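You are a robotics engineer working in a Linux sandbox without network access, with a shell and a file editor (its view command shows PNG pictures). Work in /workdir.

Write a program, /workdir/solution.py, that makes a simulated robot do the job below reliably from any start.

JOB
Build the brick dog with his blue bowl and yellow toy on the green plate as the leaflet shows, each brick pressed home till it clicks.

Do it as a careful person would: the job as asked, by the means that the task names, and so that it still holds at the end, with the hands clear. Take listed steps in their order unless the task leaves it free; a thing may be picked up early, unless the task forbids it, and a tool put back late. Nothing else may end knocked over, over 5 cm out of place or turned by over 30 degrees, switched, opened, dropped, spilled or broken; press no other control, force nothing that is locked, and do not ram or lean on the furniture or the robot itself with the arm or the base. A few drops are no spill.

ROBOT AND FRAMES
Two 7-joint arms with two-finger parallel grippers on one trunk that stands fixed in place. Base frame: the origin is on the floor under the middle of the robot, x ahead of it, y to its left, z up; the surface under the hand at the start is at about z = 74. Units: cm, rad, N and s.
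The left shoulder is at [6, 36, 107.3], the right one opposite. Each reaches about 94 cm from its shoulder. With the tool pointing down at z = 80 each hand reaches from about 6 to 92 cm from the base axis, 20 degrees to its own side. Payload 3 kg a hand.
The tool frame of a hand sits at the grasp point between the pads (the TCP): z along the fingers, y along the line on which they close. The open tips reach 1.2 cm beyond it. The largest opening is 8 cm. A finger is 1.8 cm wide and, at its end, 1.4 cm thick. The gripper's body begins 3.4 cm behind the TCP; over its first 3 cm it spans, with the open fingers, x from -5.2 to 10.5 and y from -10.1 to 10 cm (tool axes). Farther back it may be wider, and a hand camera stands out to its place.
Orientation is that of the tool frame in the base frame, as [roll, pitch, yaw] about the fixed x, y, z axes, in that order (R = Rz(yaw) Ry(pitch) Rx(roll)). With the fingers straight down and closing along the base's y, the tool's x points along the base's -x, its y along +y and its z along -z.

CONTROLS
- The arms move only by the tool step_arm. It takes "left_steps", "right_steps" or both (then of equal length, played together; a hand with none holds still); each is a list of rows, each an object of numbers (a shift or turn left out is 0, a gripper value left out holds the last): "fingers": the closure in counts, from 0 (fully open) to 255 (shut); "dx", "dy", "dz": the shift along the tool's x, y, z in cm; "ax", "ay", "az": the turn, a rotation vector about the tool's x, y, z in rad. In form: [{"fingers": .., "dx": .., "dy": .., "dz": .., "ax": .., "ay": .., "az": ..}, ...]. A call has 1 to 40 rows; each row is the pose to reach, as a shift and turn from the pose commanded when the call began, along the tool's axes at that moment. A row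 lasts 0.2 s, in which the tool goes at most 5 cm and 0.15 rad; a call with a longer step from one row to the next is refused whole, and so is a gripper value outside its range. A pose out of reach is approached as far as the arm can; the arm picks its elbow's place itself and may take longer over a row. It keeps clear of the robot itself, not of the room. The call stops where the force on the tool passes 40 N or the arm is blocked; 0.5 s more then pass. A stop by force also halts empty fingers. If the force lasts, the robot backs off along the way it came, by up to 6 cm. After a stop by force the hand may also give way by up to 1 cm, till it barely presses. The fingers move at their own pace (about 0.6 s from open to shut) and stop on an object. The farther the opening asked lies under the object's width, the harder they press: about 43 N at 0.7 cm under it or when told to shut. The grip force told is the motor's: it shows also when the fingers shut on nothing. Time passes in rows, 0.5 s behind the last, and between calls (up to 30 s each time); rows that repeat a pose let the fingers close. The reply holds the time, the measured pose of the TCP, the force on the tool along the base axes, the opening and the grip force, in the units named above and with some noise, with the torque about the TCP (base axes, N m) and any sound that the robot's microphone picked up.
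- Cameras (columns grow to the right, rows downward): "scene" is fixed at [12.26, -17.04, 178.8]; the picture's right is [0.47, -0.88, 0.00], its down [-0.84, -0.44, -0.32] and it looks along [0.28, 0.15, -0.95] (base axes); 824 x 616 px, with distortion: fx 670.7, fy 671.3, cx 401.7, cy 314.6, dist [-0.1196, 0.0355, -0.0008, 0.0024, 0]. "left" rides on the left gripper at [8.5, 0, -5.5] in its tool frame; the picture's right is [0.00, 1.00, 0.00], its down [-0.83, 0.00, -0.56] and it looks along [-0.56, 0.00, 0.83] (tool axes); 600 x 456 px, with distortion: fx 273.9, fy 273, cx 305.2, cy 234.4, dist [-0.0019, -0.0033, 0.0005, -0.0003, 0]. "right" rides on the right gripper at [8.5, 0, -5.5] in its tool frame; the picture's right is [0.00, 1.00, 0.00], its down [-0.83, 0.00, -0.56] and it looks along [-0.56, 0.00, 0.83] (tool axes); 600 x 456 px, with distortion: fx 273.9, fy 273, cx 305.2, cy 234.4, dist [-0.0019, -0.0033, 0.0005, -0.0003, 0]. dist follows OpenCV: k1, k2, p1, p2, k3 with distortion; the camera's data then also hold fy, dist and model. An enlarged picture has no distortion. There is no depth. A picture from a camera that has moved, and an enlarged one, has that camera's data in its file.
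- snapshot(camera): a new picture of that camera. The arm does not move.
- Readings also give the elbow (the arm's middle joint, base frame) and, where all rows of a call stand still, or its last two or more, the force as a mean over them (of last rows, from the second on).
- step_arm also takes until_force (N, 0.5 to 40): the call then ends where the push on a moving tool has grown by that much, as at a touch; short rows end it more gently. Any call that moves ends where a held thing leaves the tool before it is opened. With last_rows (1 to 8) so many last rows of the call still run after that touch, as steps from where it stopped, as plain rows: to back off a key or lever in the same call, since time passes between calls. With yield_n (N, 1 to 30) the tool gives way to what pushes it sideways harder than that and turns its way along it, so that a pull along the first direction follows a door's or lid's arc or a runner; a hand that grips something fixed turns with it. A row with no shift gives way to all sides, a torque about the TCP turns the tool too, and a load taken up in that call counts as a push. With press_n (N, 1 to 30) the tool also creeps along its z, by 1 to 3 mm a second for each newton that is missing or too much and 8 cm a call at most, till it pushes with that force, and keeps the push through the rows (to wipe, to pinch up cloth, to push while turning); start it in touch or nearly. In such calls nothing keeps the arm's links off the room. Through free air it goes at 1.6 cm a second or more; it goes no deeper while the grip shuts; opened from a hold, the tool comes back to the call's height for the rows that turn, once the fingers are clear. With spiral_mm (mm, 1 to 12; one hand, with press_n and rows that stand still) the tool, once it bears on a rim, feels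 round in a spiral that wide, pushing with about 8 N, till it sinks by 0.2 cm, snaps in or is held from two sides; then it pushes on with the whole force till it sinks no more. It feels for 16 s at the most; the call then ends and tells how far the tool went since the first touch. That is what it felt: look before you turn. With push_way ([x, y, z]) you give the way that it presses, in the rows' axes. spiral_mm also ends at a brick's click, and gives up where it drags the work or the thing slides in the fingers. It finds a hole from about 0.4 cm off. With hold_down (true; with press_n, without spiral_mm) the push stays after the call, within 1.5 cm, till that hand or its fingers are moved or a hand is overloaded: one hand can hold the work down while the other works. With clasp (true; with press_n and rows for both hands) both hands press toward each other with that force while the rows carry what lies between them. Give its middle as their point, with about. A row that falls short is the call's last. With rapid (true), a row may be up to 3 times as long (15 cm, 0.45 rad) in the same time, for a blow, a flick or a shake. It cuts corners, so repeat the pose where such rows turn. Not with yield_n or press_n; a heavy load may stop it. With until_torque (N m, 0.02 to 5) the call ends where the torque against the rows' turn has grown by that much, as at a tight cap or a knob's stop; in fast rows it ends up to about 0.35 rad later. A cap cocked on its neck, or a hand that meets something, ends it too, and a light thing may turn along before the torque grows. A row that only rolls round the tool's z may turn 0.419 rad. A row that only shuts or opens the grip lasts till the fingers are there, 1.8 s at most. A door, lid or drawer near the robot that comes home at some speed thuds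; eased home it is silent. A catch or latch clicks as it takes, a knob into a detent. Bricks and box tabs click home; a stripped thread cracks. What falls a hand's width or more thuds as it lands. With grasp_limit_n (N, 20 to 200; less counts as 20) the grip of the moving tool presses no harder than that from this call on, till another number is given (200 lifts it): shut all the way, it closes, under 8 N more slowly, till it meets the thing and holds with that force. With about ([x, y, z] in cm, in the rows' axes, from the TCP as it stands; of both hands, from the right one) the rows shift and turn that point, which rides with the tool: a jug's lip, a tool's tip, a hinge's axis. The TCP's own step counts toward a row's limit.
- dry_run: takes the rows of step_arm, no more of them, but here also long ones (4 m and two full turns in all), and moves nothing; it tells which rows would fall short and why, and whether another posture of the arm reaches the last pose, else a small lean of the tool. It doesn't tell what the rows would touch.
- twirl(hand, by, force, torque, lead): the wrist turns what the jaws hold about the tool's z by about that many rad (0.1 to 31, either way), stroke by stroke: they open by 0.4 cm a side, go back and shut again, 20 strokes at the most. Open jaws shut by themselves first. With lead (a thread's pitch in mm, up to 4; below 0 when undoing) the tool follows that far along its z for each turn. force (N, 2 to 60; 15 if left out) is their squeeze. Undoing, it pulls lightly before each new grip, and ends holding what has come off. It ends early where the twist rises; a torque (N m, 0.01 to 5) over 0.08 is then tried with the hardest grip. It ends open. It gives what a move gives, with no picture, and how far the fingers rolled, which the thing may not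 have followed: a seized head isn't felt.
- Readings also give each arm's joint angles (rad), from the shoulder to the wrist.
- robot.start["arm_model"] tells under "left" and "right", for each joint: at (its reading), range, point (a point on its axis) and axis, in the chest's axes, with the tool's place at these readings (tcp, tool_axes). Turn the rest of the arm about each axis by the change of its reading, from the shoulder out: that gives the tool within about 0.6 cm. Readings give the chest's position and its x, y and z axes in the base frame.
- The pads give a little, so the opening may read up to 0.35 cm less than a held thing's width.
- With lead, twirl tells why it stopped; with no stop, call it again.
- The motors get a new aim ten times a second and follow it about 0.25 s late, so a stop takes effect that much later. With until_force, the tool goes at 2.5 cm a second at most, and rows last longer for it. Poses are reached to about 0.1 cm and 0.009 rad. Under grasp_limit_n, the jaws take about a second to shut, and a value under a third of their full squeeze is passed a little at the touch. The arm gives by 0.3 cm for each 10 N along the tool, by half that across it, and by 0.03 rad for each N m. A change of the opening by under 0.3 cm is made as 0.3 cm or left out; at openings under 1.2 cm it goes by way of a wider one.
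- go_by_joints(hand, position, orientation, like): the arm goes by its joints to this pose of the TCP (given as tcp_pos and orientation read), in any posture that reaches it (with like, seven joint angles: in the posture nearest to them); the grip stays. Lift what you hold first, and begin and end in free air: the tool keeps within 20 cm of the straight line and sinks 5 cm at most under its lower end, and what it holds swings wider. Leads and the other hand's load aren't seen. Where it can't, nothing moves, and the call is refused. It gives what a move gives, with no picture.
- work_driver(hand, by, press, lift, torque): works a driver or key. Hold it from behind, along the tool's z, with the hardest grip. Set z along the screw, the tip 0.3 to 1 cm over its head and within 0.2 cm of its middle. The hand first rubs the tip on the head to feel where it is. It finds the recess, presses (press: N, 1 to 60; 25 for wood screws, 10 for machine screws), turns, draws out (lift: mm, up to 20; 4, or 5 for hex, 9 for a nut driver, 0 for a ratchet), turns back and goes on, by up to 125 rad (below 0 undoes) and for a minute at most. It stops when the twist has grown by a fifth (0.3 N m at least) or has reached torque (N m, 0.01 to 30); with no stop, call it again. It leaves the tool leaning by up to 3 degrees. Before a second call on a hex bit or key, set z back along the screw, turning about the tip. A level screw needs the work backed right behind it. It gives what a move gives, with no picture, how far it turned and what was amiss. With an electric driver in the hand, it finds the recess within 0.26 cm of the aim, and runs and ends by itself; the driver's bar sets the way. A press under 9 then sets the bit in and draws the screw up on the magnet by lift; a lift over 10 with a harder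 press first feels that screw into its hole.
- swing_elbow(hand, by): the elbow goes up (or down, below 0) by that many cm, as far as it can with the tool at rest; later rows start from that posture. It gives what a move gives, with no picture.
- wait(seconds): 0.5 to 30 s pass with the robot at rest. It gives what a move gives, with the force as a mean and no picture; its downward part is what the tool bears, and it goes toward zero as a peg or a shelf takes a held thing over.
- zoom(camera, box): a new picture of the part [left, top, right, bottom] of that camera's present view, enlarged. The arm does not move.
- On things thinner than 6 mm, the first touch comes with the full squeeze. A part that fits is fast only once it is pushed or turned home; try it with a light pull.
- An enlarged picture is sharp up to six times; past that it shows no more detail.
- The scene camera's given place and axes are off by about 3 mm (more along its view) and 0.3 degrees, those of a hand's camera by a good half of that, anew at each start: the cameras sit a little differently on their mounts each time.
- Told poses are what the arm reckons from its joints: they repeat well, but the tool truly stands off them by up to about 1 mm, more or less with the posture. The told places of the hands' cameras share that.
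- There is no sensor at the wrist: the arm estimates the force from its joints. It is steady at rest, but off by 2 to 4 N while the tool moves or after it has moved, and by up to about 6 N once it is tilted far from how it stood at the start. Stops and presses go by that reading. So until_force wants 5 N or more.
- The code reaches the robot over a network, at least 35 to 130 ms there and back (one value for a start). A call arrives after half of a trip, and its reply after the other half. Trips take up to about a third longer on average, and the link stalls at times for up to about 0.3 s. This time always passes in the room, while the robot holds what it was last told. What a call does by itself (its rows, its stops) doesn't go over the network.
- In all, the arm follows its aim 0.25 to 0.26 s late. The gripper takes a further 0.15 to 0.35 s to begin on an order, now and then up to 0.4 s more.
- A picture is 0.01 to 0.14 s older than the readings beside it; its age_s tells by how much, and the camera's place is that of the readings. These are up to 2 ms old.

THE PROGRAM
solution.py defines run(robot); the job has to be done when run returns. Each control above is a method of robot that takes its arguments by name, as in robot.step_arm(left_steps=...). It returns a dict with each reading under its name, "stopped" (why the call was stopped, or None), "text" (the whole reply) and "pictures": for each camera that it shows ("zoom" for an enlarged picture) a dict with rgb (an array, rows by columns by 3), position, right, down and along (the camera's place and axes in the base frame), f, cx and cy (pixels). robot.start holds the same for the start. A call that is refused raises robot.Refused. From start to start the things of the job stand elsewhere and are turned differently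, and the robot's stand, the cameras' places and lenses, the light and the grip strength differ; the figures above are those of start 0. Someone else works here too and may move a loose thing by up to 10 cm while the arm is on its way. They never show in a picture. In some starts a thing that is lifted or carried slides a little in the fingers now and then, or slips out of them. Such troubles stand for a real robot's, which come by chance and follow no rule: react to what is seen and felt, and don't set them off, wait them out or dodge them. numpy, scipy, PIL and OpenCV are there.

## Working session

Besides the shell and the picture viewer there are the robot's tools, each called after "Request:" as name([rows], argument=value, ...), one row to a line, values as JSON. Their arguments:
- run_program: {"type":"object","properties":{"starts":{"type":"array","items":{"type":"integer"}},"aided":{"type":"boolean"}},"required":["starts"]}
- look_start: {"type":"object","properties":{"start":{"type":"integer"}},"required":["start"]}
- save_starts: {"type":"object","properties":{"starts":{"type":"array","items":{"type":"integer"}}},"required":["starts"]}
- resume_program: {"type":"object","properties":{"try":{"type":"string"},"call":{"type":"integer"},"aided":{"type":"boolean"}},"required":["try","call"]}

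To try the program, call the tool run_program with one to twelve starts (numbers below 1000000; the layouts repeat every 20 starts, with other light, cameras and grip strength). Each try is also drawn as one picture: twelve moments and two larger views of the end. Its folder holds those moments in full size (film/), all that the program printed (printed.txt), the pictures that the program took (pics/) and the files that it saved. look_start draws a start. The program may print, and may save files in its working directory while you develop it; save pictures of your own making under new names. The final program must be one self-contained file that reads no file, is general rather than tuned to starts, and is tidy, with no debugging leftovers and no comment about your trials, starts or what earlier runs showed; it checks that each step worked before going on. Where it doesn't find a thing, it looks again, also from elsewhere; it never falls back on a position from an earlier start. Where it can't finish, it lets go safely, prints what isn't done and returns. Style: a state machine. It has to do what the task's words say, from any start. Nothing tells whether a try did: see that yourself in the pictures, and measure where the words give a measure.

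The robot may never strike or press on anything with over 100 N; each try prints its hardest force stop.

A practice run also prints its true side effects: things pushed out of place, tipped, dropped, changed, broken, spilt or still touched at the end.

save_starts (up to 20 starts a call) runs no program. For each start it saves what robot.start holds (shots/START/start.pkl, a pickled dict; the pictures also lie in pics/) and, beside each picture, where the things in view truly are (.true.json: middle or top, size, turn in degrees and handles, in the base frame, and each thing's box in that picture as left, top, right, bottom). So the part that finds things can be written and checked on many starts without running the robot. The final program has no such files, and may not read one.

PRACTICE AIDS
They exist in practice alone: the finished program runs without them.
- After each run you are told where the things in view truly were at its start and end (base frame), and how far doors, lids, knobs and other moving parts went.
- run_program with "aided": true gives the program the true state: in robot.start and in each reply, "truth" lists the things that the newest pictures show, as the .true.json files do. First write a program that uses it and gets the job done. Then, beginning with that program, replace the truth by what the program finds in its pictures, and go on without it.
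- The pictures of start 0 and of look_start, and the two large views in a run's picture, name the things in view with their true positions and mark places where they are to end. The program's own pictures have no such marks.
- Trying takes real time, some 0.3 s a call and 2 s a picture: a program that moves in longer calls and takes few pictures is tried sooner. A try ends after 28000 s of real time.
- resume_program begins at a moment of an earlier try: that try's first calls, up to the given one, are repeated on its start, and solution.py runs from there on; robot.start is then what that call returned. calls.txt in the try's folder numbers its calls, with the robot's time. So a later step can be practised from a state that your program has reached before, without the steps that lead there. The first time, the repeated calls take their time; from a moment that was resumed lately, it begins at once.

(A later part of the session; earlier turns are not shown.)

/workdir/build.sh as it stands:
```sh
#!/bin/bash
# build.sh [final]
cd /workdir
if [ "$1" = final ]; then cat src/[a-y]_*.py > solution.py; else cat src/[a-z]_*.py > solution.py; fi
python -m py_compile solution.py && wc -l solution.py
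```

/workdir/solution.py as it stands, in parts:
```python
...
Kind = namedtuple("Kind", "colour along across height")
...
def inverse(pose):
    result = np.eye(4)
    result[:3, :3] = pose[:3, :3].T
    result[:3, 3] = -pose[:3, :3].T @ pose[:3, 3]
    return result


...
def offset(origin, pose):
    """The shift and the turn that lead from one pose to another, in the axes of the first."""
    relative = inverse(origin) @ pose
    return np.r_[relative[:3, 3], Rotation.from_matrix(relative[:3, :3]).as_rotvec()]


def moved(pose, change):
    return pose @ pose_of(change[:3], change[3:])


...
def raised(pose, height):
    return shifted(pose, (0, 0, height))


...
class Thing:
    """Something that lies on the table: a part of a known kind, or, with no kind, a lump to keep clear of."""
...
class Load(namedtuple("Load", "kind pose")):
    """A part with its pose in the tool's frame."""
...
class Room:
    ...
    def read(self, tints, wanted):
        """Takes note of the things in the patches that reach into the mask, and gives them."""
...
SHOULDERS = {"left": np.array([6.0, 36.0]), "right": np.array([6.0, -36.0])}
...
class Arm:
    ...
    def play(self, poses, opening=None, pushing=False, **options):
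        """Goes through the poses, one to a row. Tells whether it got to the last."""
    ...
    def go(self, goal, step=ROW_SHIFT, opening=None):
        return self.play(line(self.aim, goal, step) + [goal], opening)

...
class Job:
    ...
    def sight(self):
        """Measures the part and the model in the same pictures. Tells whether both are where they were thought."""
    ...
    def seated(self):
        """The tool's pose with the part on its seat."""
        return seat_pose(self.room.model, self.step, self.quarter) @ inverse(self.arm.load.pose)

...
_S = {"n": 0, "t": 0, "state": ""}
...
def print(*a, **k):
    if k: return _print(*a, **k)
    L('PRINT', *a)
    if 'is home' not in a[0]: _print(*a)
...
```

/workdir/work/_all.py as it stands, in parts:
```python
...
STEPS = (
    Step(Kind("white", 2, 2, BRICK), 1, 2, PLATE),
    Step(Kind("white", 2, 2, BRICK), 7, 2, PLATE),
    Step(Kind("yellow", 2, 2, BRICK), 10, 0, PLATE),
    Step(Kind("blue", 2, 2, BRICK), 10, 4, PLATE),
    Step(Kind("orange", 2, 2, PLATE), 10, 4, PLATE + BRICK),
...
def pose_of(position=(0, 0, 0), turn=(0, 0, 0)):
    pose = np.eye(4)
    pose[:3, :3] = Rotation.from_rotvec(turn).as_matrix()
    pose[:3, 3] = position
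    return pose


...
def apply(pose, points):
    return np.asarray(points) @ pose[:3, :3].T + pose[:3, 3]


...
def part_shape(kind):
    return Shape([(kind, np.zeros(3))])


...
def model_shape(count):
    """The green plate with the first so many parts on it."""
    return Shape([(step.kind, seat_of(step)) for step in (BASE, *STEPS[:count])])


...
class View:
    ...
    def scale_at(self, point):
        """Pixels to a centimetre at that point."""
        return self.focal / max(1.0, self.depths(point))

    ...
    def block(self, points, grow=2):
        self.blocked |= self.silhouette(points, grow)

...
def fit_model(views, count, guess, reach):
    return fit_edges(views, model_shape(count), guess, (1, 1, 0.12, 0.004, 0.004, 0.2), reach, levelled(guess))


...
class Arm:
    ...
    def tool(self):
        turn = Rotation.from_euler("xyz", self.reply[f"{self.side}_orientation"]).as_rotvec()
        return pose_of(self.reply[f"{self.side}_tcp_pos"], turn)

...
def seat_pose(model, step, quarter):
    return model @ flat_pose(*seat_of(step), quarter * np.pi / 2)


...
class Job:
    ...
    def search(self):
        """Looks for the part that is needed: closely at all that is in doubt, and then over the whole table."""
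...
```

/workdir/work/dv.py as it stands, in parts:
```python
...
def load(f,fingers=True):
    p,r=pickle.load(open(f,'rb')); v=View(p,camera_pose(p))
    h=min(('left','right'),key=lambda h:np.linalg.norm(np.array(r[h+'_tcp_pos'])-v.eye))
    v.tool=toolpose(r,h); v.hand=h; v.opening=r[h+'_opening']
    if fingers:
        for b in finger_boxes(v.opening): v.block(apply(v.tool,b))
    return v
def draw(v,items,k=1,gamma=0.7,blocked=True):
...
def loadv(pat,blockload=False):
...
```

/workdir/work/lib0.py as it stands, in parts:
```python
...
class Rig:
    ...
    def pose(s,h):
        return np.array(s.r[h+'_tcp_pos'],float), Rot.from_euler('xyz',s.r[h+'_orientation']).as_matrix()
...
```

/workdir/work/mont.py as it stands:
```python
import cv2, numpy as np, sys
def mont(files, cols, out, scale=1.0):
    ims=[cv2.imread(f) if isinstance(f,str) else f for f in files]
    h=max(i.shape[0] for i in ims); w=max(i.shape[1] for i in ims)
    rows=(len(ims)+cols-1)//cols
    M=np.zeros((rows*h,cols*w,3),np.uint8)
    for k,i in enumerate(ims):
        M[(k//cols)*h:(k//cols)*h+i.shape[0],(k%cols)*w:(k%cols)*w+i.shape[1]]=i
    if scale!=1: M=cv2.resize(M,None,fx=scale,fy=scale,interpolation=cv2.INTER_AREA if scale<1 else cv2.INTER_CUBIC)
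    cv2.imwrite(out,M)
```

View /workdir/work/m0.png

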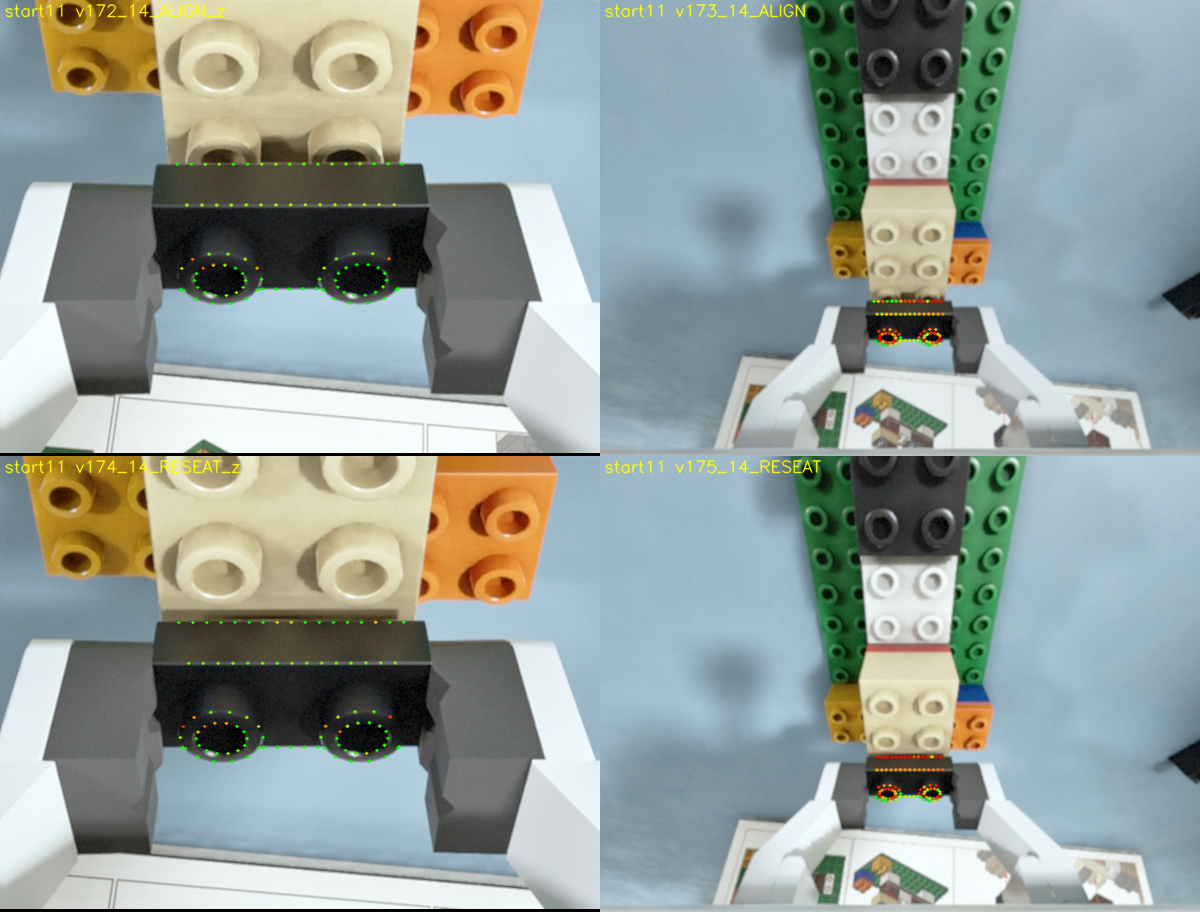

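```bash
cd /workdir && cat > work/mkx.py <<'EOF'
# mkx.py experiment.py run/vNNN[:quarter] ...   -> solution.py = sources + dev + embedded states + experiment
import sys,glob,pickle,base64,zlib,subprocess
subprocess.run(['/workdir/build.sh'])
states=[pickle.load(open(sorted(glob.glob('/workdir/runs/'+p+'*.pkl'))[0],'rb')) for p in sys.argv[2:]]
def plain(x):
    import numpy as np
    if isinstance(x,np.ndarray): return ('__a',x.tolist(),str(x.dtype))
    if isinstance(x,np.generic): return x.item()
    if isinstance(x,dict): return {k:plain(v) for k,v in x.items()}
    if isinstance(x,(list,tuple)): return type(x)(plain(v) for v in x) if type(x) in (list,tuple) else tuple(plain(v) for v in x)
    return x
blob=base64.b64encode(zlib.compress(pickle.dumps(plain(states)))).decode()
open('/workdir/solution.py','a').write(f'''
import base64 as _b64, zlib as _zl
def _unplain(x):
    if isinstance(x,tuple) and len(x)==3 and isinstance(x[0],str) and x[0]=='__a': return np.array(x[1],x[2])
    if isinstance(x,dict): return {{k:_unplain(v) for k,v in x.items()}}
    if isinstance(x,(list,tuple)): return type(x)(_unplain(v) for v in x)
    return x
_STATES=_unplain(_pk.loads(_zl.decompress(_b64.b64decode("{blob}"))))
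def restore(robot):
    robot.start["pictures"] = {{s: robot.snapshot(camera=s)["pictures"][s] for s in SHOULDERS}}
    job=Job(robot); _S["job"]=job; _S["state"]="X"
    d=min(_STATES,key=lambda d:np.linalg.norm(d["tool"][:3,3]-robot.start[d["side"]+"_tcp_pos"]))
    arm=job.arm=[a for a in job.arms if a.side==d["side"]][0]
    arm.mount=inverse(d["tool"])@d["told"]
    for a in job.arms: a.table_tint=d["tint"]
    arm.load=d["load"] and Load(Kind(*d["load"][0]),d["load"][1])
    R=job.room; R.table,R.leaflet,R.model,R.built=d["table"],d["leaflet"],d["model"],d["built"]
    R.things=[Thing(k and Kind(*k),p,o) for k,p,o in d["things"]]
    job.quarter=d["quarter"]
    return job
'''+open(sys.argv[1]).read())
subprocess.run(['python','-m','py_compile','/workdir/solution.py'])
EOF
cat > work/x1.py <<'EOF'
def run(robot):
    job=restore(robot); arm=job.arm; out=open("probe.txt","w",buffering=1)
    job.sight(); z0=job.seated()[2,3]
    offs=[(0,0),(.05,0),(-.05,0),(0,.05),(0,-.05),(.1,0),(-.1,0),(0,.1),(0,-.1),(0,0),(.15,0),(-.15,0),(0,.15),(0,-.15),(.2,0),(-.2,0),(0,0)]
    for dx,dy in offs:
        job.sight()
        s=job.seated(); s=raised(s,z0-s[2,3]); g=moved(s,(dx,dy,0,0,0,0))
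        arm.go(raised(g,.7),.2)
        row=[]
        for h in (.45,.3,.15):
            arm.play([raised(g,h)]*2,pushing=True)
            o=offset(s,arm.tool)*10
            row.append("[%5.2f %5.2f h%5.2f F%5.1f]"%(o[0],o[1],-o[2],arm.reply[arm.side+"_wrist_force"][2]))
        print(dx,dy,*row,arm.reply.get("heard") or "",np.round(job.room.model[:2,3],2),file=out)
        arm.play([raised(g,.5)],pushing=True)
        arm.go(raised(s,1.1),.3)
    print("done")
EOF
python work/mkx.py work/x1.py 016_start11/v173
```

```text
1805 solution.py
```

Request:
resume_program(try="016_start11", call=452)

```text
start 11: the program ran to its end; ended at 672 s after 140 calls; force stops 1, the hardest at 40 N; side effects: brick dog is still touched; picture: runs/017_start11/film.png
truly, at the start (base frame, cm): green base plate middle [41.9, -31.3, 74.5], turned -175.0 degrees; white two-by-two brick middle [51.0, -1.4, 75.2], turned -18.0 degrees; white two-by-two brick middle [27.8, -33.1, 75.2], turned -45.0 degrees; blue two-by-two brick middle [57.7, -33.1, 75.2], turned -35.0 degrees; yellow two-by-two brick middle [28.9, -0.4, 75.2], turned -51.0 degrees; brown two-by-eight building plate middle [41.8, -47.7, 74.5], turned 169.0 degrees; orange two-by-two building plate middle [35.7, 30.3, 74.5], turned -38.0 degrees; brown two-by-four brick middle [47.7, -18.0, 75.2], turned 162.0 degrees; white two-by-two brick middle [40.6, -3.3, 75.2], turned -120.0 degrees; brown two-by-two brick middle [58.4, -0.7, 75.2], turned -92.0 degrees; black two-by-two building plate middle [31.6, 6.1, 74.5], turned -171.0 degrees; red two-by-two building plate middle [54.8, -46.7, 74.5], turned -169.0 degrees; brown one-by-two brick middle [36.5, 16.7, 75.2], turned 96.0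 degrees; beige two-by-three brick middle [46.3, 14.9, 75.2], turned -52.0 degrees; white one-by-two building plate middle [37.1, -19.5, 74.5], turned 169.0 degrees; black one-by-two building plate middle [41.0, 2.7, 74.5], turned 141.0 degrees
truly, at the end (base frame, cm): green base plate middle [41.8, -31.3, 74.5], turned -174.0 degrees; white two-by-two brick middle [45.0, -30.9, 75.8], turned -84.0 degrees; white two-by-two brick middle [41.8, -31.3, 78.4], turned -84.0 degrees; blue two-by-two brick middle [49.4, -27.3, 75.8], turned 6.0 degrees; yellow two-by-two brick middle [50.1, -33.7, 75.8], turned -85.0 degrees; brown two-by-eight building plate middle [40.2, -31.4, 77.1], turned -174.0 degrees; orange two-by-two building plate middle [49.4, -27.3, 77.1], turned -84.0 degrees; brown two-by-four brick middle [37.0, -31.7, 78.4], turned -174.0 degrees; white two-by-two brick middle [35.4, -31.9, 75.8], turned -174.0 degrees; brown two-by-two brick middle [45.0, -30.9, 78.4], turned -84.0 degrees; black two-by-two building plate middle [38.6, -31.6, 79.6], turned 96.0 degrees; red two-by-two building plate middle [45.0, -30.9, 79.7], turned -84.0 degrees; brown one-by-two brick middle [34.6, -32.0, 80.3], turned 96.0 degrees; beige two-by-three brick middle [45.9, -30.8, 81.0], turned -174.0 degrees; white one-by-two building plate middle [34.6, -32.0, 81.6], turned 96.0 degrees; black one-by-two building plate middle [47.2, -30.7, 83.4], turned 96.0 degrees
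done
```

```bash
cd /workdir && cat runs/017_start11/probe.txt; tail -5 runs/017_start11/log.txt | cut -c1-250; grep -n stopped runs/017_start11/log.txt | cut -c1-250
```

```text
0 0 [ 0.19  0.22 h 4.52 F  0.5] [ 0.23 -0.18 h 3.42 F  1.5] [-0.38 -0.04 h 2.82 F  5.9]  [ 41.88 -31.22]
0.05 0 [ 0.25  0.32 h 4.52 F  0.0] [ 0.37  0.13 h 2.82 F  0.7] [ 0.27  0.12 h 2.82 F  3.8]  [ 41.85 -31.26]
-0.05 0 [-0.84 -0.06 h 4.42 F  1.4] [-0.63 -0.14 h 3.02 F  1.5] [-0.83 -0.16 h 2.92 F  4.6]  [ 41.88 -31.25]
0 0.05 [ 0.02  0.47 h 4.82 F  1.1] [ 0.13  0.38 h 3.32 F  1.1] [-0.21  0.75 h 2.62 F  6.9]  [ 41.89 -31.23]
0 -0.05 [-0.05 -1.17 h 5.02 F  1.5] [ 0.12 -0.85 h 3.22 F  1.2] [ 0.01 -0.77 h 2.72 F  5.0] pop [ 41.88 -31.25]
0.1 0 [ 1.39  0.15 h 4.92 F  1.5] [ 0.65 -0.53 h 3.42 F  0.8] [ 0.73 -0.32 h 2.72 F  3.7]  [ 41.89 -31.26]
-0.1 0 [-1.12 -0.12 h 4.52 F  2.0] [-0.88 -0.50 h 3.22 F  1.8] [-1.10 -0.32 h 2.92 F  5.5]  [ 41.88 -31.26]
0 0.1 [-0.20  1.31 h 4.92 F  0.6] [ 0.01  1.23 h 3.02 F  0.8] [-0.11  1.42 h 2.72 F  3.5]  [ 41.86 -31.26]
0 -0.1 [ 0.21 -1.67 h 4.72 F  1.8] [-0.25 -1.01 h 3.32 F  1.4] [-0.27 -0.82 h 2.72 F  6.2]  [ 41.87 -31.24]
0 0 [ 0.10 -0.41 h 5.02 F  0.3] [ 0.28 -0.20 h 3.22 F  0.2] [ 0.28 -0.10 h 2.42 F  3.7]  [ 41.88 -31.24]
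0.15 0 [ 1.18 -0.21 h 4.32 F  0.6] [ 1.31 -0.39 h 3.12 F  0.5] [ 1.11 -0.42 h 2.62 F  2.3]  [ 41.89 -31.28]
-0.15 0 [-1.11 -0.07 h 4.72 F -0.1] [-1.32  0.10 h 2.62 F  0.3] [-1.53  0.18 h 2.52 F  4.2]  [ 41.79 -31.26]
0 0.15 [-0.16  1.39 h 4.92 F  1.1] [ 0.14  1.42 h 2.92 F  1.5] [-0.07  1.50 h 2.92 F  4.9]  [ 41.79 -31.24]
0 -0.15 [ 0.17 -1.71 h 4.52 F -0.5] [ 0.15 -1.51 h 2.92 F -0.1] [ 0.03 -1.32 h 2.62 F  3.4]  [ 41.81 -31.22]
0.2 0 [ 1.97 -0.04 h 4.32 F  1.2] [ 1.96  0.05 h 3.02 F  1.9] [ 1.88 -0.15 h 3.02 F  9.0]  [ 41.82 -31.23]
-0.2 0 [-2.31 -0.04 h 4.82 F  1.5] [-2.31 -0.04 h 2.42 F  0.8] [-2.25  0.37 h 1.92 F  1.1]  [ 41.8  -31.25]
0 0 [-0.27  0.25 h 4.62 F  0.4] [ 0.28 -0.20 h 3.02 F  0.0] [ 0.07 -0.12 h 2.62 F  3.2]  [ 41.75 -31.26]
 669.1     r 2 rows -> [ 47.29 -30.7   83.38] h6 err mm[ 0.3 -0.2 -0. ] mrad[2 1 0] F [0.5, -0.3, 0.0] o 3.12    
 670.2     r 2 rows -> [ 47.29 -30.7   83.23] h6 err mm[ 0.1 -0.1 -1.1] mrad[1 0 0] F [-0.2, -0.6, 3.2] o 3.12    
 671.0     r 1 rows -> [ 47.29 -30.7   83.58] h6 err mm[-0.2 -0.1  0.3] mrad[2 1 0] F [0.1, -0.7, -0.7] o 3.12    
 672.3     r 3 rows -> [ 47.29 -30.7   84.18] h6 err mm[-0.4  0.   0.1] mrad[1 1 0] F [0.2, -1.3, -2.1] o 3.12    
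 672.3 PRINT done
```

```bash
cd /workdir && grep -n "PRESS\|RESEAT\|FIRM\|click\|pop" runs/016_start11/log.txt | head -75 | sed 's/ rows ->//; s/err mm//; s/mrad//' | tr -s ' ' | cut -c1-120
```

```text
98: 49.0 PRESS 0 white 2x2 brick
103: 55.8 r 2 [ 35.32 -31.99 76.18] h5 [-0.6 0.6 -2.8] [ 3 -2 0] F [0.1, 0.2, 8.2] o 3.12 click 
149: 79.9 PRESS 1 white 2x2 brick
153: 85.9 r 3 [ 44.94 -31.02 76.07] h6 [-0.9 0.3 -4.5] [-3 -4 2] F [-2.1, 1.4, 14.9] o 3.12 click 
218: 121.6 PRESS 2 yellow 2x2 brick
222: 127.4 r 2 [ 50.04 -33.69 75.95] h6 [-1.3 0.3 -4.6] [-1 -2 4] F [-2.1, -0.1, 13.3] o 3.12 click 
264: 146.9 PRESS 3 blue 2x2 brick
268: 152.6 r 2 [ 49.43 -27.34 76.02] h6 [-1.5 -0.2 -4.6] [-1 -7 3] F [-0.4, -1.5, 12.4] o 3.12 click 
310: 176.2 PRESS 4 orange 2x2 plate
314: 182.1 r 2 [ 49.42 -27.38 77.43] h6 [-1.6 -0.1 -4.4] [-3 -7 -2] F [-0.6, -1.8, 12.0] o 3.08 click 
356: 202.6 PRESS 5 brown 2x8 plate
360: 208.8 r 2 [ 40.22 -31.42 77.11] h5 [-1.9 0.2 -7. ] [-6 -5 -3] F [0.2, 1.6, 23.8] o 3.1 click 
402: 228.1 PRESS 6 brown 2x4 brick
405: 233.3 r 4 [ 36.96 -31.68 78.33] h6 [-1.6 0.8 -5.9] [-4 -4 0] F [-2.7, -0.9, 3.8] o 3.12 click stopped in row 4 (rig
476: 293.1 PRESS 7 white 2x2 brick
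480: 298.8 r 2 [ 41.84 -31.23 78.64] h-174 [ 0.9 0.1 -3.5] [ 0 7 -3] F [3.2, -1.2, 12.4] o 3.12 click 
529: 326.3 PRESS 8 brown 2x2 brick
533: 332.2 r 2 [ 44.98 -30.95 78.61] h6 [-1. 0.1 -4.3] [-2 -4 1] F [1.5, -0.8, 11.2] o 3.12 click 
596: 370.8 PRESS 9 black 2x2 plate
601: 380.1 r 9 [ 38.52 -31.57 79.98] h6 [-0.2 -0.2 -4.7] [-1 -2 -5] F [-2.0, -2.2, 15.8] o 3.08 click 
668: 416.0 PRESS 10 red 2x2 plate
671: 420.7 r 3 [ 44.82 -30.89 80.12] h6 [-1.2 -0.3 -2.9] [-2 -5 1] F [2.4, 0.2, 13.2] o 3.08 click 
715: 444.9 PRESS 11 brown 1x2 brick
720: 452.6 r 8 [ 34.59 -31.95 80.79] h6 [-1.1 -0.1 -1.2] [0 0 0] F [-0.9, 0.6, 4.2] o 3.12 click 
768: 479.0 PRESS 12 beige 2x3 brick
771: 483.7 r 2 [ 45.73 -30.94 81.35] h6 [-1.1 0.4 -2.5] [-3 -3 2] F [2.3, -1.0, 9.2] o 3.12 click 
816: 511.7 PRESS 13 white 1x2 plate
819: 516.4 l 3 [ 34.61 -31.87 82.07] h-174 [ 0.1 1. -3.3] [-3 1 2] F [2.9, 0.1, 1.8] o 3.12 click 
864: 547.3 PRESS 14 black 1x2 plate
870: 553.8 RESEAT 14 black 1x2 plate
871: 553.8 pic v174_14_RESEAT_z
874: 553.8 pic v175_14_RESEAT
877: 555.5 PRESS 14 black 1x2 plate
880: 559.1 r 2 [ 47.44 -30.7 83.04] h6 [-1. 0.1 -3.1] [ 2 -5 -1] F [1.4, -0.1, 10.7] o 3.12 pop 
883: 561.2 RESEAT 14 black 1x2 plate
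884: 561.2 pic v176_14_RESEAT_z
887: 561.2 pic v177_14_RESEAT
890: 563.0 PRESS 14 black 1x2 plate
896: 568.6 RESEAT 14 black 1x2 plate
897: 568.6 pic v178_14_RESEAT_z
900: 568.6 pic v179_14_RESEAT
903: 570.4 PRESS 14 black 1x2 plate
906: 574.0 r 2 [ 47.49 -30.7 82.99] h6 [-1.1 -0.2 -3.1] [ 0 -3 -1] F [0.3, -1.4, 10.5] o 3.12 pop 
909: 576.1 RESEAT 14 black 1x2 plate
910: 576.1 pic v180_14_RESEAT_z
913: 576.1 pic v181_14_RESEAT
961: 601.2 PRESS 14 black 1x2 plate
967: 607.7 RESEAT 14 black 1x2 plate
968: 607.7 pic v191_14_RESEAT_z
971: 607.7 pic v192_14_RESEAT
974: 609.6 PRESS 14 black 1x2 plate
980: 615.3 RESEAT 14 black 1x2 plate
981: 615.3 pic v193_14_RESEAT_z
984: 615.3 pic v194_14_RESEAT
987: 617.1 PRESS 14 black 1x2 plate
993: 622.7 RESEAT 14 black 1x2 plate
994: 622.7 pic v195_14_RESEAT_z
997: 622.7 pic v196_14_RESEAT
1000: 624.5 PRESS 14 black 1x2 plate
1006: 630.2 RESEAT 14 black 1x2 plate
1007: 630.2 pic v197_14_RESEAT_z
1010: 630.2 pic v198_14_RESEAT
1058: 656.4 PRESS 14 black 1x2 plate
1064: 662.8 RESEAT 14 black 1x2 plate
1065: 662.8 pic v208_14_RESEAT_z
1068: 662.8 pic v209_14_RESEAT
1071: 664.6 PRESS 14 black 1x2 plate
1076: 669.3 RESEAT 14 black 1x2 plate
1077: 669.3 pic v210_14_RESEAT_z
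1080: 669.3 pic v211_14_RESEAT
1083: 671.3 PRESS 14 black 1x2 plate
1089: 677.2 RESEAT 14 black 1x2 plate
1090: 677.2 pic v212_14_RESEAT_z
1093: 677.2 pic v213_14_RESEAT
1096: 679.1 PRESS 14 black 1x2 plate
```

```bash
cd /workdir && grep -n "def press" -A32 work/src_014/i_job.py | head -60; grep -n "def bear\|def push" -A14 work/src_014/g_arm.py; for r in runs/014_* runs/016_*; do echo -n "$r: "; grep " RESEAT" $r/log.txt | grep -v pic | awk '{print $3}' | uniq -c | awk '{printf "%s x%s, ",$2,$1}'; echo; done
```

```text
404:    def press(self):
405-        """Presses the part straight down till it clicks, no harder than its studs call for."""
406-        arm = self.arm
407-        seated = moved(self.seated(), (DITHER[self.tries["press"] % len(DITHER)], 0, 0, 0, 0, 0))
408-        self.tries["press"] += 1
409-        arm.go(raised(seated, 0.7), 0.2)
410-        force, height = 3.2 + 3.3 * studs_under(self.room.built), STUD_HEIGHT + 0.05
411-        clicked, stalls = False, 0
412-        while stalls < 2 and not (clicked and height < 0.2):
413-            goal = raised(seated, height - min(HARDEST, force * 1.3 ** stalls) / STIFFNESS)
414-            arm.play(line(arm.aim, goal, 0.2) + [goal], pushing=True)
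415-            self.check_grip()
416-            before, height = height, arm.tool[2, 3] - seated[2, 3]
417-            clicked |= arm.clicked
418-            stalls += before - height < 0.06 or height < -0.3
419-        arm.play([raised(seated, height - 0.03)] * 2, pushing=True)
420-        return self.release() if (clicked or arm.clicked) and height < 0.2 else State.RESEAT
421-
422-    def release(self):
423-        self.let_go(RELEASE)
424-        self.arm.go(raised(self.arm.aim, HOVER), 2.4)
425-        return State.VERIFY
426-
427-    def reseat(self):
428-        """The part stands on the studs. That tells its height, and with it the picture tells its place exactly."""
429-        arm = self.arm
430-        plain = self.sight()
431-        height = arm.tool[2, 3] - self.seated()[2, 3]
432-        if plain and height < 0.12:
433-            return self.release()
434-        if not plain or self.tries["press"] % len(DITHER) == 0:
435-            arm.go(raised(arm.aim, 4.0), 1.0)
436-            return State.SET_DOWN if self.tries["press"] % len(DITHER) == 0 else State.CARRY
55:    def bearing(self, place):
56-        return np.arctan2(place[..., 1] - self.shoulder[1], place[..., 0] - self.shoulder[0])
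57-
58-    def wrist_turn(self, tool):
59-        """How far the last joint stands from the middle of its range."""
60-        return wrap(heading_of(tool) - self.bearing(tool[:3, 3] - WRIST_HEIGHT * tool[:3, 2]) - WRIST_MIDDLE[self.side])
61-
62-    def strain(self, tool):
63-        """A cost for how near the pose lies to the arm's limits; infinite beyond them."""
64-        radius = np.linalg.norm((tool[:3, 3] - WRIST_HEIGHT * tool[:3, 2])[:2] - self.shoulder)
65-        turn = abs(self.wrist_turn(tool))
66-        if not 25.5 < radius < 79 or turn > WRIST_RANGE:
67-            return np.inf
68-        cramped = max(0, 36 - radius) * max(0, abs(wrap(self.wrist_turn(tool) + WRIST_MIDDLE[self.side])) - 2.0)
69-        return max(0, 29 - radius) + 0.5 * max(0, radius - 68) + 3 * max(0, turn - 2.3) + 0.4 * cramped
runs/014_start0: 
runs/014_start1: 15 x1, 16 x1, 
runs/014_start12: 2 x4, 3 x1, 
runs/014_start17: 0 x2, 
runs/014_start2: 
runs/014_start3: 16 x1, 
runs/014_start4: 13 x1, 
runs/014_start7: 2 x1, 14 x2, 15 x1, 
runs/016_start10: 
runs/016_start11: 14 x17, 
runs/016_start13: 4 x1, 5 x3, 13 x1, 16 x3, 
runs/016_start14: 9 x1, 
runs/016_start15: 
runs/016_start16: 
runs/016_start18: 0 x1, 5 x1, 
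runs/016_start19: 6 x3, 13 x1, 14 x1, 
runs/016_start5: 0 x1, 2 x4, 5 x1, 11 x1, 13 x1, 
runs/016_start6: 
runs/016_start8: 6 x4, 
runs/016_start9: 11 x1, 13 x1, 
```

```bash
cd /workdir && cat > work/x2.py <<'EOF'
def run(robot):
    job=restore(robot); arm=job.arm; out=open("probe.txt","w",buffering=1)
    job.sight(); z0=job.seated()[2,3]
    def trial(turn,hs):
        job.sight()
        s=job.seated(); s=raised(s,z0-s[2,3])
        about=pose_of(arm.load.pose[:3,3])
        g=s@about@pose_of(turn=turn)@inverse(about)
        arm.go(raised(g,.7),.2)
        row=[]
        for h in hs:
            arm.play([raised(g,h)]*2,pushing=True)
            o=offset(g,arm.tool)*10
            row.append("[%4.1f %4.1f h%5.2f F%5.1f%s]"%(o[0],o[1],-o[2],arm.reply[arm.side+"_wrist_force"][2]," "+arm.reply["heard"] if arm.reply.get("heard") else ""))
        print(turn,*row,np.round(job.room.model[:3,3],2),file=out)
        if -o[2]<1.2: return True
        arm.play([raised(g,.5)],pushing=True)
        arm.go(raised(s,1.1),.3)
    for turn in [(0,0,0),(0,.03,0),(0,-.03,0),(.03,0,0),(-.03,0,0),(0,0,.04),(0,0,-.04)]:
        if trial(turn,(.3,.15,.03)): break
    else:
        trial((0,0,0),(.3,.15,0,-.1,-.2,-.3,-.4,-.5))
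    job.sight()
    print("done")
EOF
python work/mkx.py work/x2.py 016_start11/v173
```

```text
1805 solution.py
```

Request:
resume_program(try="016_start11", call=452)

```text
start 11: the program ran to its end; ended at 610 s after 73 calls; force stops 0; side effects: brick dog is still touched; picture: runs/018_start11/film.png
truly, at the start (base frame, cm): green base plate middle [41.9, -31.3, 74.5], turned -175.0 degrees; white two-by-two brick middle [51.0, -1.4, 75.2], turned -18.0 degrees; white two-by-two brick middle [27.8, -33.1, 75.2], turned -45.0 degrees; blue two-by-two brick middle [57.7, -33.1, 75.2], turned -35.0 degrees; yellow two-by-two brick middle [28.9, -0.4, 75.2], turned -51.0 degrees; brown two-by-eight building plate middle [41.8, -47.7, 74.5], turned 169.0 degrees; orange two-by-two building plate middle [35.7, 30.3, 74.5], turned -38.0 degrees; brown two-by-four brick middle [47.7, -18.0, 75.2], turned 162.0 degrees; white two-by-two brick middle [40.6, -3.3, 75.2], turned -120.0 degrees; brown two-by-two brick middle [58.4, -0.7, 75.2], turned -92.0 degrees; black two-by-two building plate middle [31.6, 6.1, 74.5], turned -171.0 degrees; red two-by-two building plate middle [54.8, -46.7, 74.5], turned -169.0 degrees; brown one-by-two brick middle [36.5, 16.7, 75.2], turned 96.0 degrees; beige two-by-three brick middle [46.3, 14.9, 75.2], turned -52.0 degrees; white one-by-two building plate middle [37.1, -19.5, 74.5], turned 169.0 degrees; black one-by-two building plate middle [41.0, 2.7, 74.5], turned 141.0 degrees
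truly, at the end (base frame, cm): green base plate middle [41.8, -31.3, 74.5], turned -174.0 degrees; white two-by-two brick middle [45.0, -31.0, 75.8], turned -84.0 degrees; white two-by-two brick middle [41.8, -31.3, 78.4], turned -84.0 degrees; blue two-by-two brick middle [49.4, -27.3, 75.8], turned 6.0 degrees; yellow two-by-two brick middle [50.0, -33.7, 75.8], turned -85.0 degrees; brown two-by-eight building plate middle [40.2, -31.4, 77.1], turned -174.0 degrees; orange two-by-two building plate middle [49.4, -27.3, 77.1], turned -84.0 degrees; brown two-by-four brick middle [37.0, -31.7, 78.4], turned -174.0 degrees; white two-by-two brick middle [35.4, -31.9, 75.8], turned -174.0 degrees; brown two-by-two brick middle [45.1, -30.9, 78.5], turned -84.0 degrees; black two-by-two building plate middle [38.6, -31.6, 79.6], turned 96.0 degrees; red two-by-two building plate middle [45.2, -30.9, 79.8], turned -84.0 degrees; brown one-by-two brick middle [34.6, -32.0, 80.3], turned 96.0 degrees; beige two-by-three brick middle [46.2, -30.8, 81.0], turned -174.0 degrees; white one-by-two building plate middle [34.6, -32.0, 81.6], turned 96.0 degrees; black one-by-two building plate middle [47.6, -30.7, 82.4], turned 96.0 degrees
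done
```

```bash
cd /workdir && cat runs/018_start11/probe.txt
```

```text
(0, 0, 0) [-0.2 -0.0 h 3.57 F  0.7] [-0.5  0.3 h 2.97 F  3.5] [-0.9  0.3 h 2.77 F  7.4] [ 41.88 -31.22  74.07]
(0, 0.03, 0) [-0.1  0.4 h 3.47 F  1.5] [-0.3  0.4 h 2.98 F  4.6] [-0.4  0.1 h 2.88 F  7.2] [ 41.85 -31.26  74.05]
(0, -0.03, 0) [ 0.2 -0.6 h 3.19 F  0.6] [-0.7  0.0 h 2.46 F  3.4 pop] [-1.2  0.1 h 2.25 F  6.9] [ 41.86 -31.27  74.03]
(0.03, 0, 0) [-0.2 -0.3 h 2.77 F -0.2] [-0.3 -0.1 h 2.67 F  2.8] [-0.7 -0.2 h 2.47 F  5.9] [ 41.87 -31.24  74.04]
(-0.03, 0, 0) [ 0.2  0.4 h 2.97 F  2.0] [-0.0  0.4 h 2.67 F  4.6] [-0.6  0.2 h 2.47 F  8.9] [ 41.87 -31.26  74.03]
(0, 0, 0.04) [-0.1 -0.1 h 2.97 F  2.2] [-0.4 -0.3 h 2.17 F  5.2] [-0.9 -0.3 h 1.97 F  9.2] [ 41.86 -31.26  74.03]
(0, 0, -0.04) [ 0.1 -0.2 h 3.27 F  1.4] [ 0.0 -0.1 h 3.17 F  7.8] [-0.3 -0.1 h 3.07 F 11.5] [ 41.81 -31.28  74.04]
(0, 0, 0) [-0.0  0.1 h 2.87 F  0.0] [-0.1  0.2 h 2.07 F  1.3] [-0.4  0.2 h 1.97 F  6.6] [-1.5  0.4 h 1.67 F  8.7] [-1.7  0.4 h 1.57 F 12.2 pop] [-1.8  0.4 h 1.47 F 12.0] [-2.3  0.0 h 1.17 F 14.9] [-2.4  0.0 h 0.97 F 17.1] [ 41.81 -31.24  74.04]
```

```bash
cd /workdir && cat > work/t24.py <<'EOF'
import re,sys,glob
import numpy as np
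pat=re.compile(r'([lr]) (\d+) rows -> \[\s*(\S+)\s+(\S+)\s+(\S+?)\s*\] h(\S+) err mm\[\s*(\S+)\s+(\S+)\s+(\S+?)\s*\] mrad\[(.*?)\] F \[(\S+), (\S+), (\S+)\] o (\S+) (.*)')
def presses(run):
    for f in sorted(glob.glob(f'/workdir/runs/{run}_*/log.txt')):
        cur=None;out=[]
        for l in open(f):
            w=l.split()
            if len(w)>2 and w[1]=='PRESS': cur=dict(run=f.split('/')[-2],n=int(w[2]),rows=[]);out.append(cur);continue
            if len(w)>2 and w[1].isupper() and w[1]!='PRINT' and cur and len(w[1])>3: cur['next']=w[1];cur=None
            m=pat.search(l)
            if m and cur is not None:
                g=m.groups();cur['rows'].append(dict(arm=g[0],n=int(g[1]),p=np.array(g[2:5],float),h=float(g[5]),e=np.array(g[6:9],float)/10,F=np.array(g[10:13],float),x=g[14].strip()))
        yield from out
if __name__=='__main__':
    for run in sys.argv[1:]:
        P=list(presses(run))
        bad={(p['run'],p['n']) for p in P if p.get('next')=='RESEAT'}
        k={}
        for p in P:
            key=(p['run'],p['n'])
            if key in bad:
                k[key]=k.get(key,0)+1
                if k[key]>5 or (key[1]==14 and k[key]>2 and '11' in key[0][4:]): continue
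                r0=p['rows'][0];z0=r0['p'][2]-.7
                sh=np.array([6,36 if r0['arm']=='l' else -36])
                s=' '.join('%.2f/%.0f%s'%(r['p'][2]-r['e'][2]-z0,r['F'][2],'c' if 'click' in r['x'] else 'p' if 'pop' in r['x'] else '') for r in p['rows'][1:] if r['p'][2]-z0<2 and r['n']>1)
                print(p['run'][9:],p['n'],r0['arm'],'r%.0f'%np.linalg.norm(r0['p'][:2]-sh),'h%.0f'%r0['h'],'z%.2f'%z0,s)
EOF
python work/t24.py 014 016
```

```text
1 15 l r70 h19 z83.57 0.39/11 0.39/13 0.39/17 0.39/1
1 15 l r70 h19 z83.54 0.32/10 0.02/9c 0.00/1
1 16 l r69 h18 z85.48 0.37/7 0.37/8 0.37/12 0.37/3
1 16 l r69 h18 z85.44 0.23/5 0.04/5 0.00/8c 0.00/-0
12 2 r r52 h80 z76.40 0.42/16 0.40/20 0.35/0
12 2 r r52 h80 z76.34 0.48/16 0.47/24 0.39/2
12 2 r r52 h79 z76.32 0.47/17 0.46/24 0.41/1
12 2 r r52 h80 z76.32 0.48/16 0.48/21 0.46/1
12 2 r r52 h79 z76.48 0.26/12 -0.00/12c 0.01/2
12 3 r r50 h169 z76.48 0.41/14 0.41/17 0.41/22 0.39/3
12 3 r r50 h169 z76.46 0.05/9 0.02/18c 0.01/1
17 0 l r68 h-3 z76.77 0.17/8 0.17/12 0.16/16 0.19/2
17 0 l r68 h-3 z76.53 0.40/13 0.40/13 0.39/17 0.37/-1
17 0 l r68 h-3 z76.49 0.20/9 0.02/10c 0.05/2
3 16 l r63 h-108 z85.43 0.44/9 0.44/12 0.43/1
3 16 l r63 h-108 z85.44 0.29/6 0.05/6 0.02/10c 0.02/2
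4 13 r r68 h86 z82.49 0.35/5 0.34/8 0.34/10 0.36/2
4 13 r r68 h86 z82.44 0.20/4 0.00/4c 0.00/0
7 2 r r65 h6 z76.55 0.36/13 0.35/15 0.34/19 0.33/1
7 2 r r65 h6 z76.47 0.22/8 0.05/11c 0.10/0
7 14 r r64 h6 z83.10 0.31/4 0.31/6 0.29/9p 0.29/-1
7 14 r r64 h6 z82.99 0.29/3 0.18/4 0.06/3 0.02/6 0.01/8 0.03/-1
7 15 r r61 h7 z83.46 0.43/12 0.42/18c 0.42/1
7 15 r r62 h6 z83.46 0.29/8 0.08/7 0.00/10c 0.01/-1
11 14 r r42 h6 z83.03 0.35/4 0.33/10 0.33/10 0.34/2
11 14 r r42 h6 z82.99 0.37/8 0.36/11p 0.36/11 0.37/2
13 4 r r37 h-166 z77.90 0.38/15 0.38/19 0.37/22 0.29/-1
13 4 r r37 h-166 z77.82 0.32/10 0.18/10 0.04/11c 0.04/-1
13 5 r r47 h14 z77.83 0.49/28 0.46/34 0.50/1
13 5 r r47 h14 z77.88 0.37/25 0.37/27 0.33/36 0.38/2
13 5 r r47 h14 z77.82 0.42/28 0.41/36 0.42/1
13 5 r r47 h14 z77.81 0.02/17c 0.03/-1
13 13 r r53 h15 z82.37 0.43/8 0.42/10 0.39/-1
13 13 r r53 h15 z82.36 0.31/4 0.18/4 0.05/4c 0.06/-1
13 16 l r64 h15 z85.47 0.39/8 0.39/9 0.38/13 0.40/0
13 16 l r64 h15 z85.49 0.34/6 0.34/10 0.33/12 0.34/-1
13 16 l r64 h15 z85.44 0.40/7 0.39/10 0.38/12 0.40/1
13 16 l r64 h15 z85.46 0.21/4 -0.01/4 -0.06/10c -0.05/2
14 9 r r47 h7 z80.44 0.38/13 0.36/16 0.37/18 0.39/1
14 9 r r47 h7 z80.42 0.25/9 0.03/9 -0.02/17c -0.02/1
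18 0 r r45 h96 z76.33 0.53/16 0.53/18 0.51/2
18 0 r r45 h97 z76.42 0.30/10 0.13/10 0.02/13c 0.02/1
18 5 r r46 h97 z77.84 0.45/29 0.41/34 0.42/2
18 5 r r46 h97 z77.83 0.09/19 -0.01/28c 0.01/2
19 6 r r52 h-172 z79.07 0.40/30 0.40/30 0.39/37 0.41/4
19 6 r r52 h-172 z79.03 0.43/26 0.43/38 0.46/3
19 6 r r52 h-172 z79.04 0.42/27 0.40/36 0.44/4
19 6 r r52 h-172 z79.05 0.03/19 -0.01/28c 0.00/2
19 13 r r50 h-172 z82.29 0.47/11 0.47/14 0.47/3
19 13 r r50 h-172 z82.35 0.25/5 0.02/5 -0.02/12c -0.02/4
19 14 r r62 h8 z82.98 0.40/8 0.40/10 0.40/10 0.40/3
19 14 r r62 h8 z82.98 0.28/5 0.13/6 -0.01/6c 0.00/3
5 0 r r46 h73 z76.54 0.35/11 0.35/13 0.35/15 0.36/-1
5 0 r r46 h72 z76.48 0.27/9 0.00/6c 0.00/-1
5 2 l r62 h-17 z76.54 0.41/13 0.41/16 0.41/19 0.37/1
5 2 l r62 h-17 z76.50 0.45/17 0.45/21 0.36/1
5 2 l r62 h-17 z76.47 0.46/16 0.45/19 0.48/4
5 2 l r62 h-17 z76.52 0.44/16 0.44/20 0.43/2
5 2 l r62 h-17 z76.41 0.27/12 0.05/12c 0.05/1
5 5 r r50 h72 z77.86 0.32/22 0.23/25 0.20/26 0.20/33 0.20/3
5 5 r r50 h73 z77.69 0.25/20 0.13/21c 0.14/-0
5 11 l r66 h-108 z80.97 0.42/9 0.41/12 0.42/1
5 11 l r66 h-108 z80.99 0.25/6 0.08/7 -0.02/8c -0.01/2
5 13 r r46 h73 z82.48 0.34/3 0.33/9 0.33/11 0.33/2
5 13 r r46 h73 z82.42 0.23/2 0.03/4 -0.01/6c -0.01/2
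8 6 l r57 h-92 z79.07 0.43/30 0.40/39 0.43/3
8 6 l r57 h-92 z79.08 0.37/29 0.37/31 0.37/37 0.39/5
8 6 l r57 h-92 z79.02 0.44/28 0.42/38 0.46/4
8 6 l r57 h-92 z79.05 0.40/28 0.39/29 0.37/36 0.41/3
8 6 r r46 h88 z79.01 0.07/18 0.03/28c 0.04/0
9 11 l r67 h-99 z81.01 0.41/10 0.41/10 0.41/13 0.35/1
9 11 l r67 h-99 z80.97 0.21/5 0.04/7c 0.05/1
9 13 r r55 h81 z82.43 0.34/7 0.34/9 0.34/11 0.34/0
9 13 r r55 h81 z82.37 0.26/3 0.07/2 -0.03/7c -0.03/-0
```

```bash
cd /workdir && ls shots/0 shots/0/pics; head -c 900 shots/0/pics/*right.true.json
```

```text
shots/0:
pics
start.pkl

shots/0/pics:
000_left.json
000_left.png
000_left.true.json
000_right.json
000_right.png
000_right.true.json
000_scene.json
000_scene.png
000_scene.true.json
{"time_s": 0.0, "things": [{"name": "green base plate", "centre": [41.6, -19.8, 74.5], "size": [19.2, 9.6, 1.1], "yaw": 94.0, "tilt": 0, "foot_top_z": [74.0, 75.1], "box": [390, -4, 596, 51]}, {"name": "white two-by-two brick", "centre": [30.9, -26.1, 75.2], "size": [3.2, 3.2, 2.3], "yaw": 114.0, "tilt": 0, "foot_top_z": [74.0, 76.3]}, {"name": "white two-by-two brick", "centre": [56.5, 4.5, 75.2], "size": [3.2, 3.2, 2.3], "yaw": -66.0, "tilt": 0, "foot_top_z": [74.0, 76.3]}, {"name": "blue two-by-two brick", "centre": [35.7, -35.5, 75.2], "size": [3.2, 3.2, 2.3], "yaw": -54.0, "tilt": 0, "foot_top_z": [74.0, 76.3]}, {"name": "yellow two-by-two brick", "centre": [33.8, 7.5, 75.2], "size": [3.2, 3.2, 2.3], "yaw": 35.0, "tilt": 0, "foot_top_z": [74.0, 76.3]}, {"name": "brown two-by-eight building plate", "centre": [30.3, -14.6, 74.5], "size": [12.8, 3.2, 1.1], "yaw": -77.0, "tilt": 0, "foo
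```

```bash
cd /workdir/work && cat > t25.py <<'EOF'
from dv import *
def pair(run,n):
    a=loadv(f'{run}/v{n:03d}_');b=loadv(f'{run}/v{n+1:03d}_')
    return a,b
ims=[]
for n in map(int,sys.argv[2:]):
    a,b=pair(sys.argv[1],n)
    a.pose=a.tool@inverse(b.tool)@b.pose
    load=b.load
    items=[(part_shape(load.kind),a.tool@load.pose)]
    im0=a.blocked.copy()
    for v in (a,b): v.block(apply(v.tool@load.pose,part_shape(load.kind).outline),int(0.15*v.scale_at(v.tool[:3,3]))+1)
    R=b.room
    for name,vs in (('both',[a,b]),('close',[a]),('wide',[b])):
        f=fit_model(vs,R.built,R.model,.2)
        seat=seat_pose(f.pose,STEPS[R.built],b.d['quarter'])
        print(n,name,f.pose[:3,3],'seat in tool',(inverse(a.tool)@seat)[:3,3],'load',load.pose[:3,3],'sup %.2f'%f.support)
        if name=='both': F=f
    im=draw(a,[(model_shape(R.built),F.pose)],k=2,gamma=.8,blocked=False)
    ims.append(im[:600,150:1100])
mont(ims,1,'/workdir/work/m0.png',1)
EOF
python t25.py 016_start11 172 174
```

```text
172 both [ 41.879 -31.223  74.017] seat in tool [ 0.091 -0.042  2.323] load [-0.029  0.002  1.323] sup 0.82
172 close [ 41.883 -31.226  74.022] seat in tool [ 0.084 -0.045  2.32 ] load [-0.029  0.002  1.323] sup 0.92
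172 wide [ 41.877 -31.222  73.986] seat in tool [ 0.082 -0.033  2.361] load [-0.029  0.002  1.323] sup 0.81
174 both [ 41.864 -31.248  74.065] seat in tool [-0.002 -0.026  1.626] load [-0.007 -0.     1.312] sup 0.80
174 close [ 41.88  -31.234  74.064] seat in tool [-0.027 -0.025  1.633] load [-0.007 -0.     1.312] sup 0.92
174 wide [ 41.864 -31.254  74.033] seat in tool [-0.008 -0.033  1.663] load [-0.007 -0.     1.312] sup 0.80
```

View /workdir/work/m0.png

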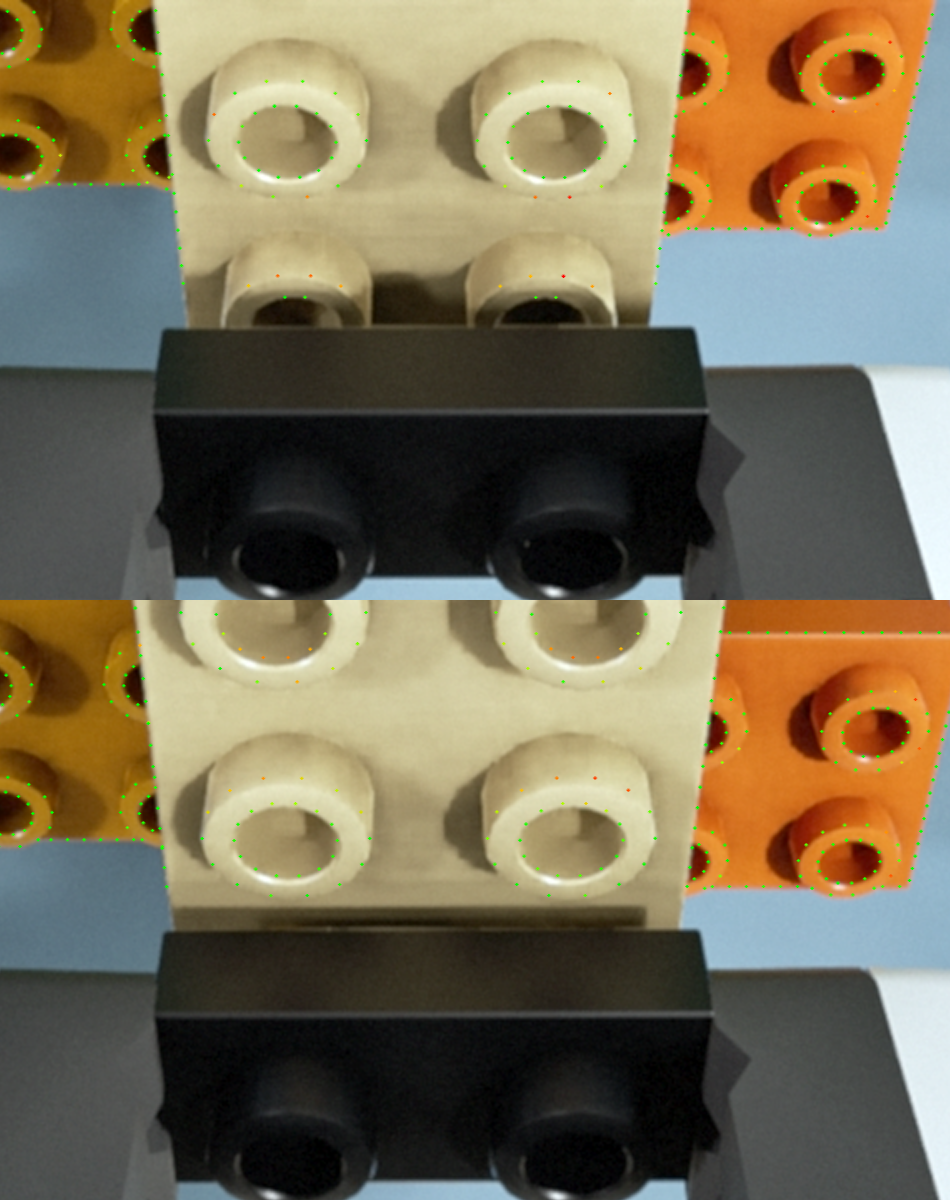

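```bash
cd /workdir && cat > work/x3.py <<'EOF'
def run(robot):
    job=restore(robot); arm=job.arm; out=open("probe.txt","w",buffering=1)
    job.sight(); s=job.seated(); z0=s[2,3]
    def trial(dx,dy):
        g=moved(s,(dx,dy,0,0,0,0))
        arm.go(raised(g,.55),.2)
        arm.play([raised(g,.3),raised(g,.1),raised(g,.1)],pushing=True)
        o=offset(s,arm.tool)*10
        print(dx,dy,"[%5.2f %5.2f h%5.2f F%5.1f]"%(o[0],o[1],-o[2],arm.reply[arm.side+"_wrist_force"][2]),arm.reply.get("heard") or "",end=" ",file=out)
        arm.play([raised(g,.55)],pushing=True)
        print(arm.reply.get("heard") or "",file=out)
        return -o[2]
    def look():
        arm.go(raised(s,1.1),.3); job.sight()
        print("seat moved",np.round(offset(s,job.seated())[:3]*10,2),np.round(job.room.model[:3,3],2),arm.load.pose[:3,3],file=out)
    hs={dx:trial(dx,0) for dx in (-.42,-.36,-.3,-.25,-.2,-.15,-.1,-.05,0,.05,.1,.15)}
    look()
    best=min(hs,key=hs.get)
    for dy in (0,.05,.1,.15,.2,-.05,-.1,-.15,-.2): trial(best,dy)
    look()
    print("done")
EOF
python work/mkx.py work/x3.py 016_start11/v173
```

```text
1805 solution.py
```

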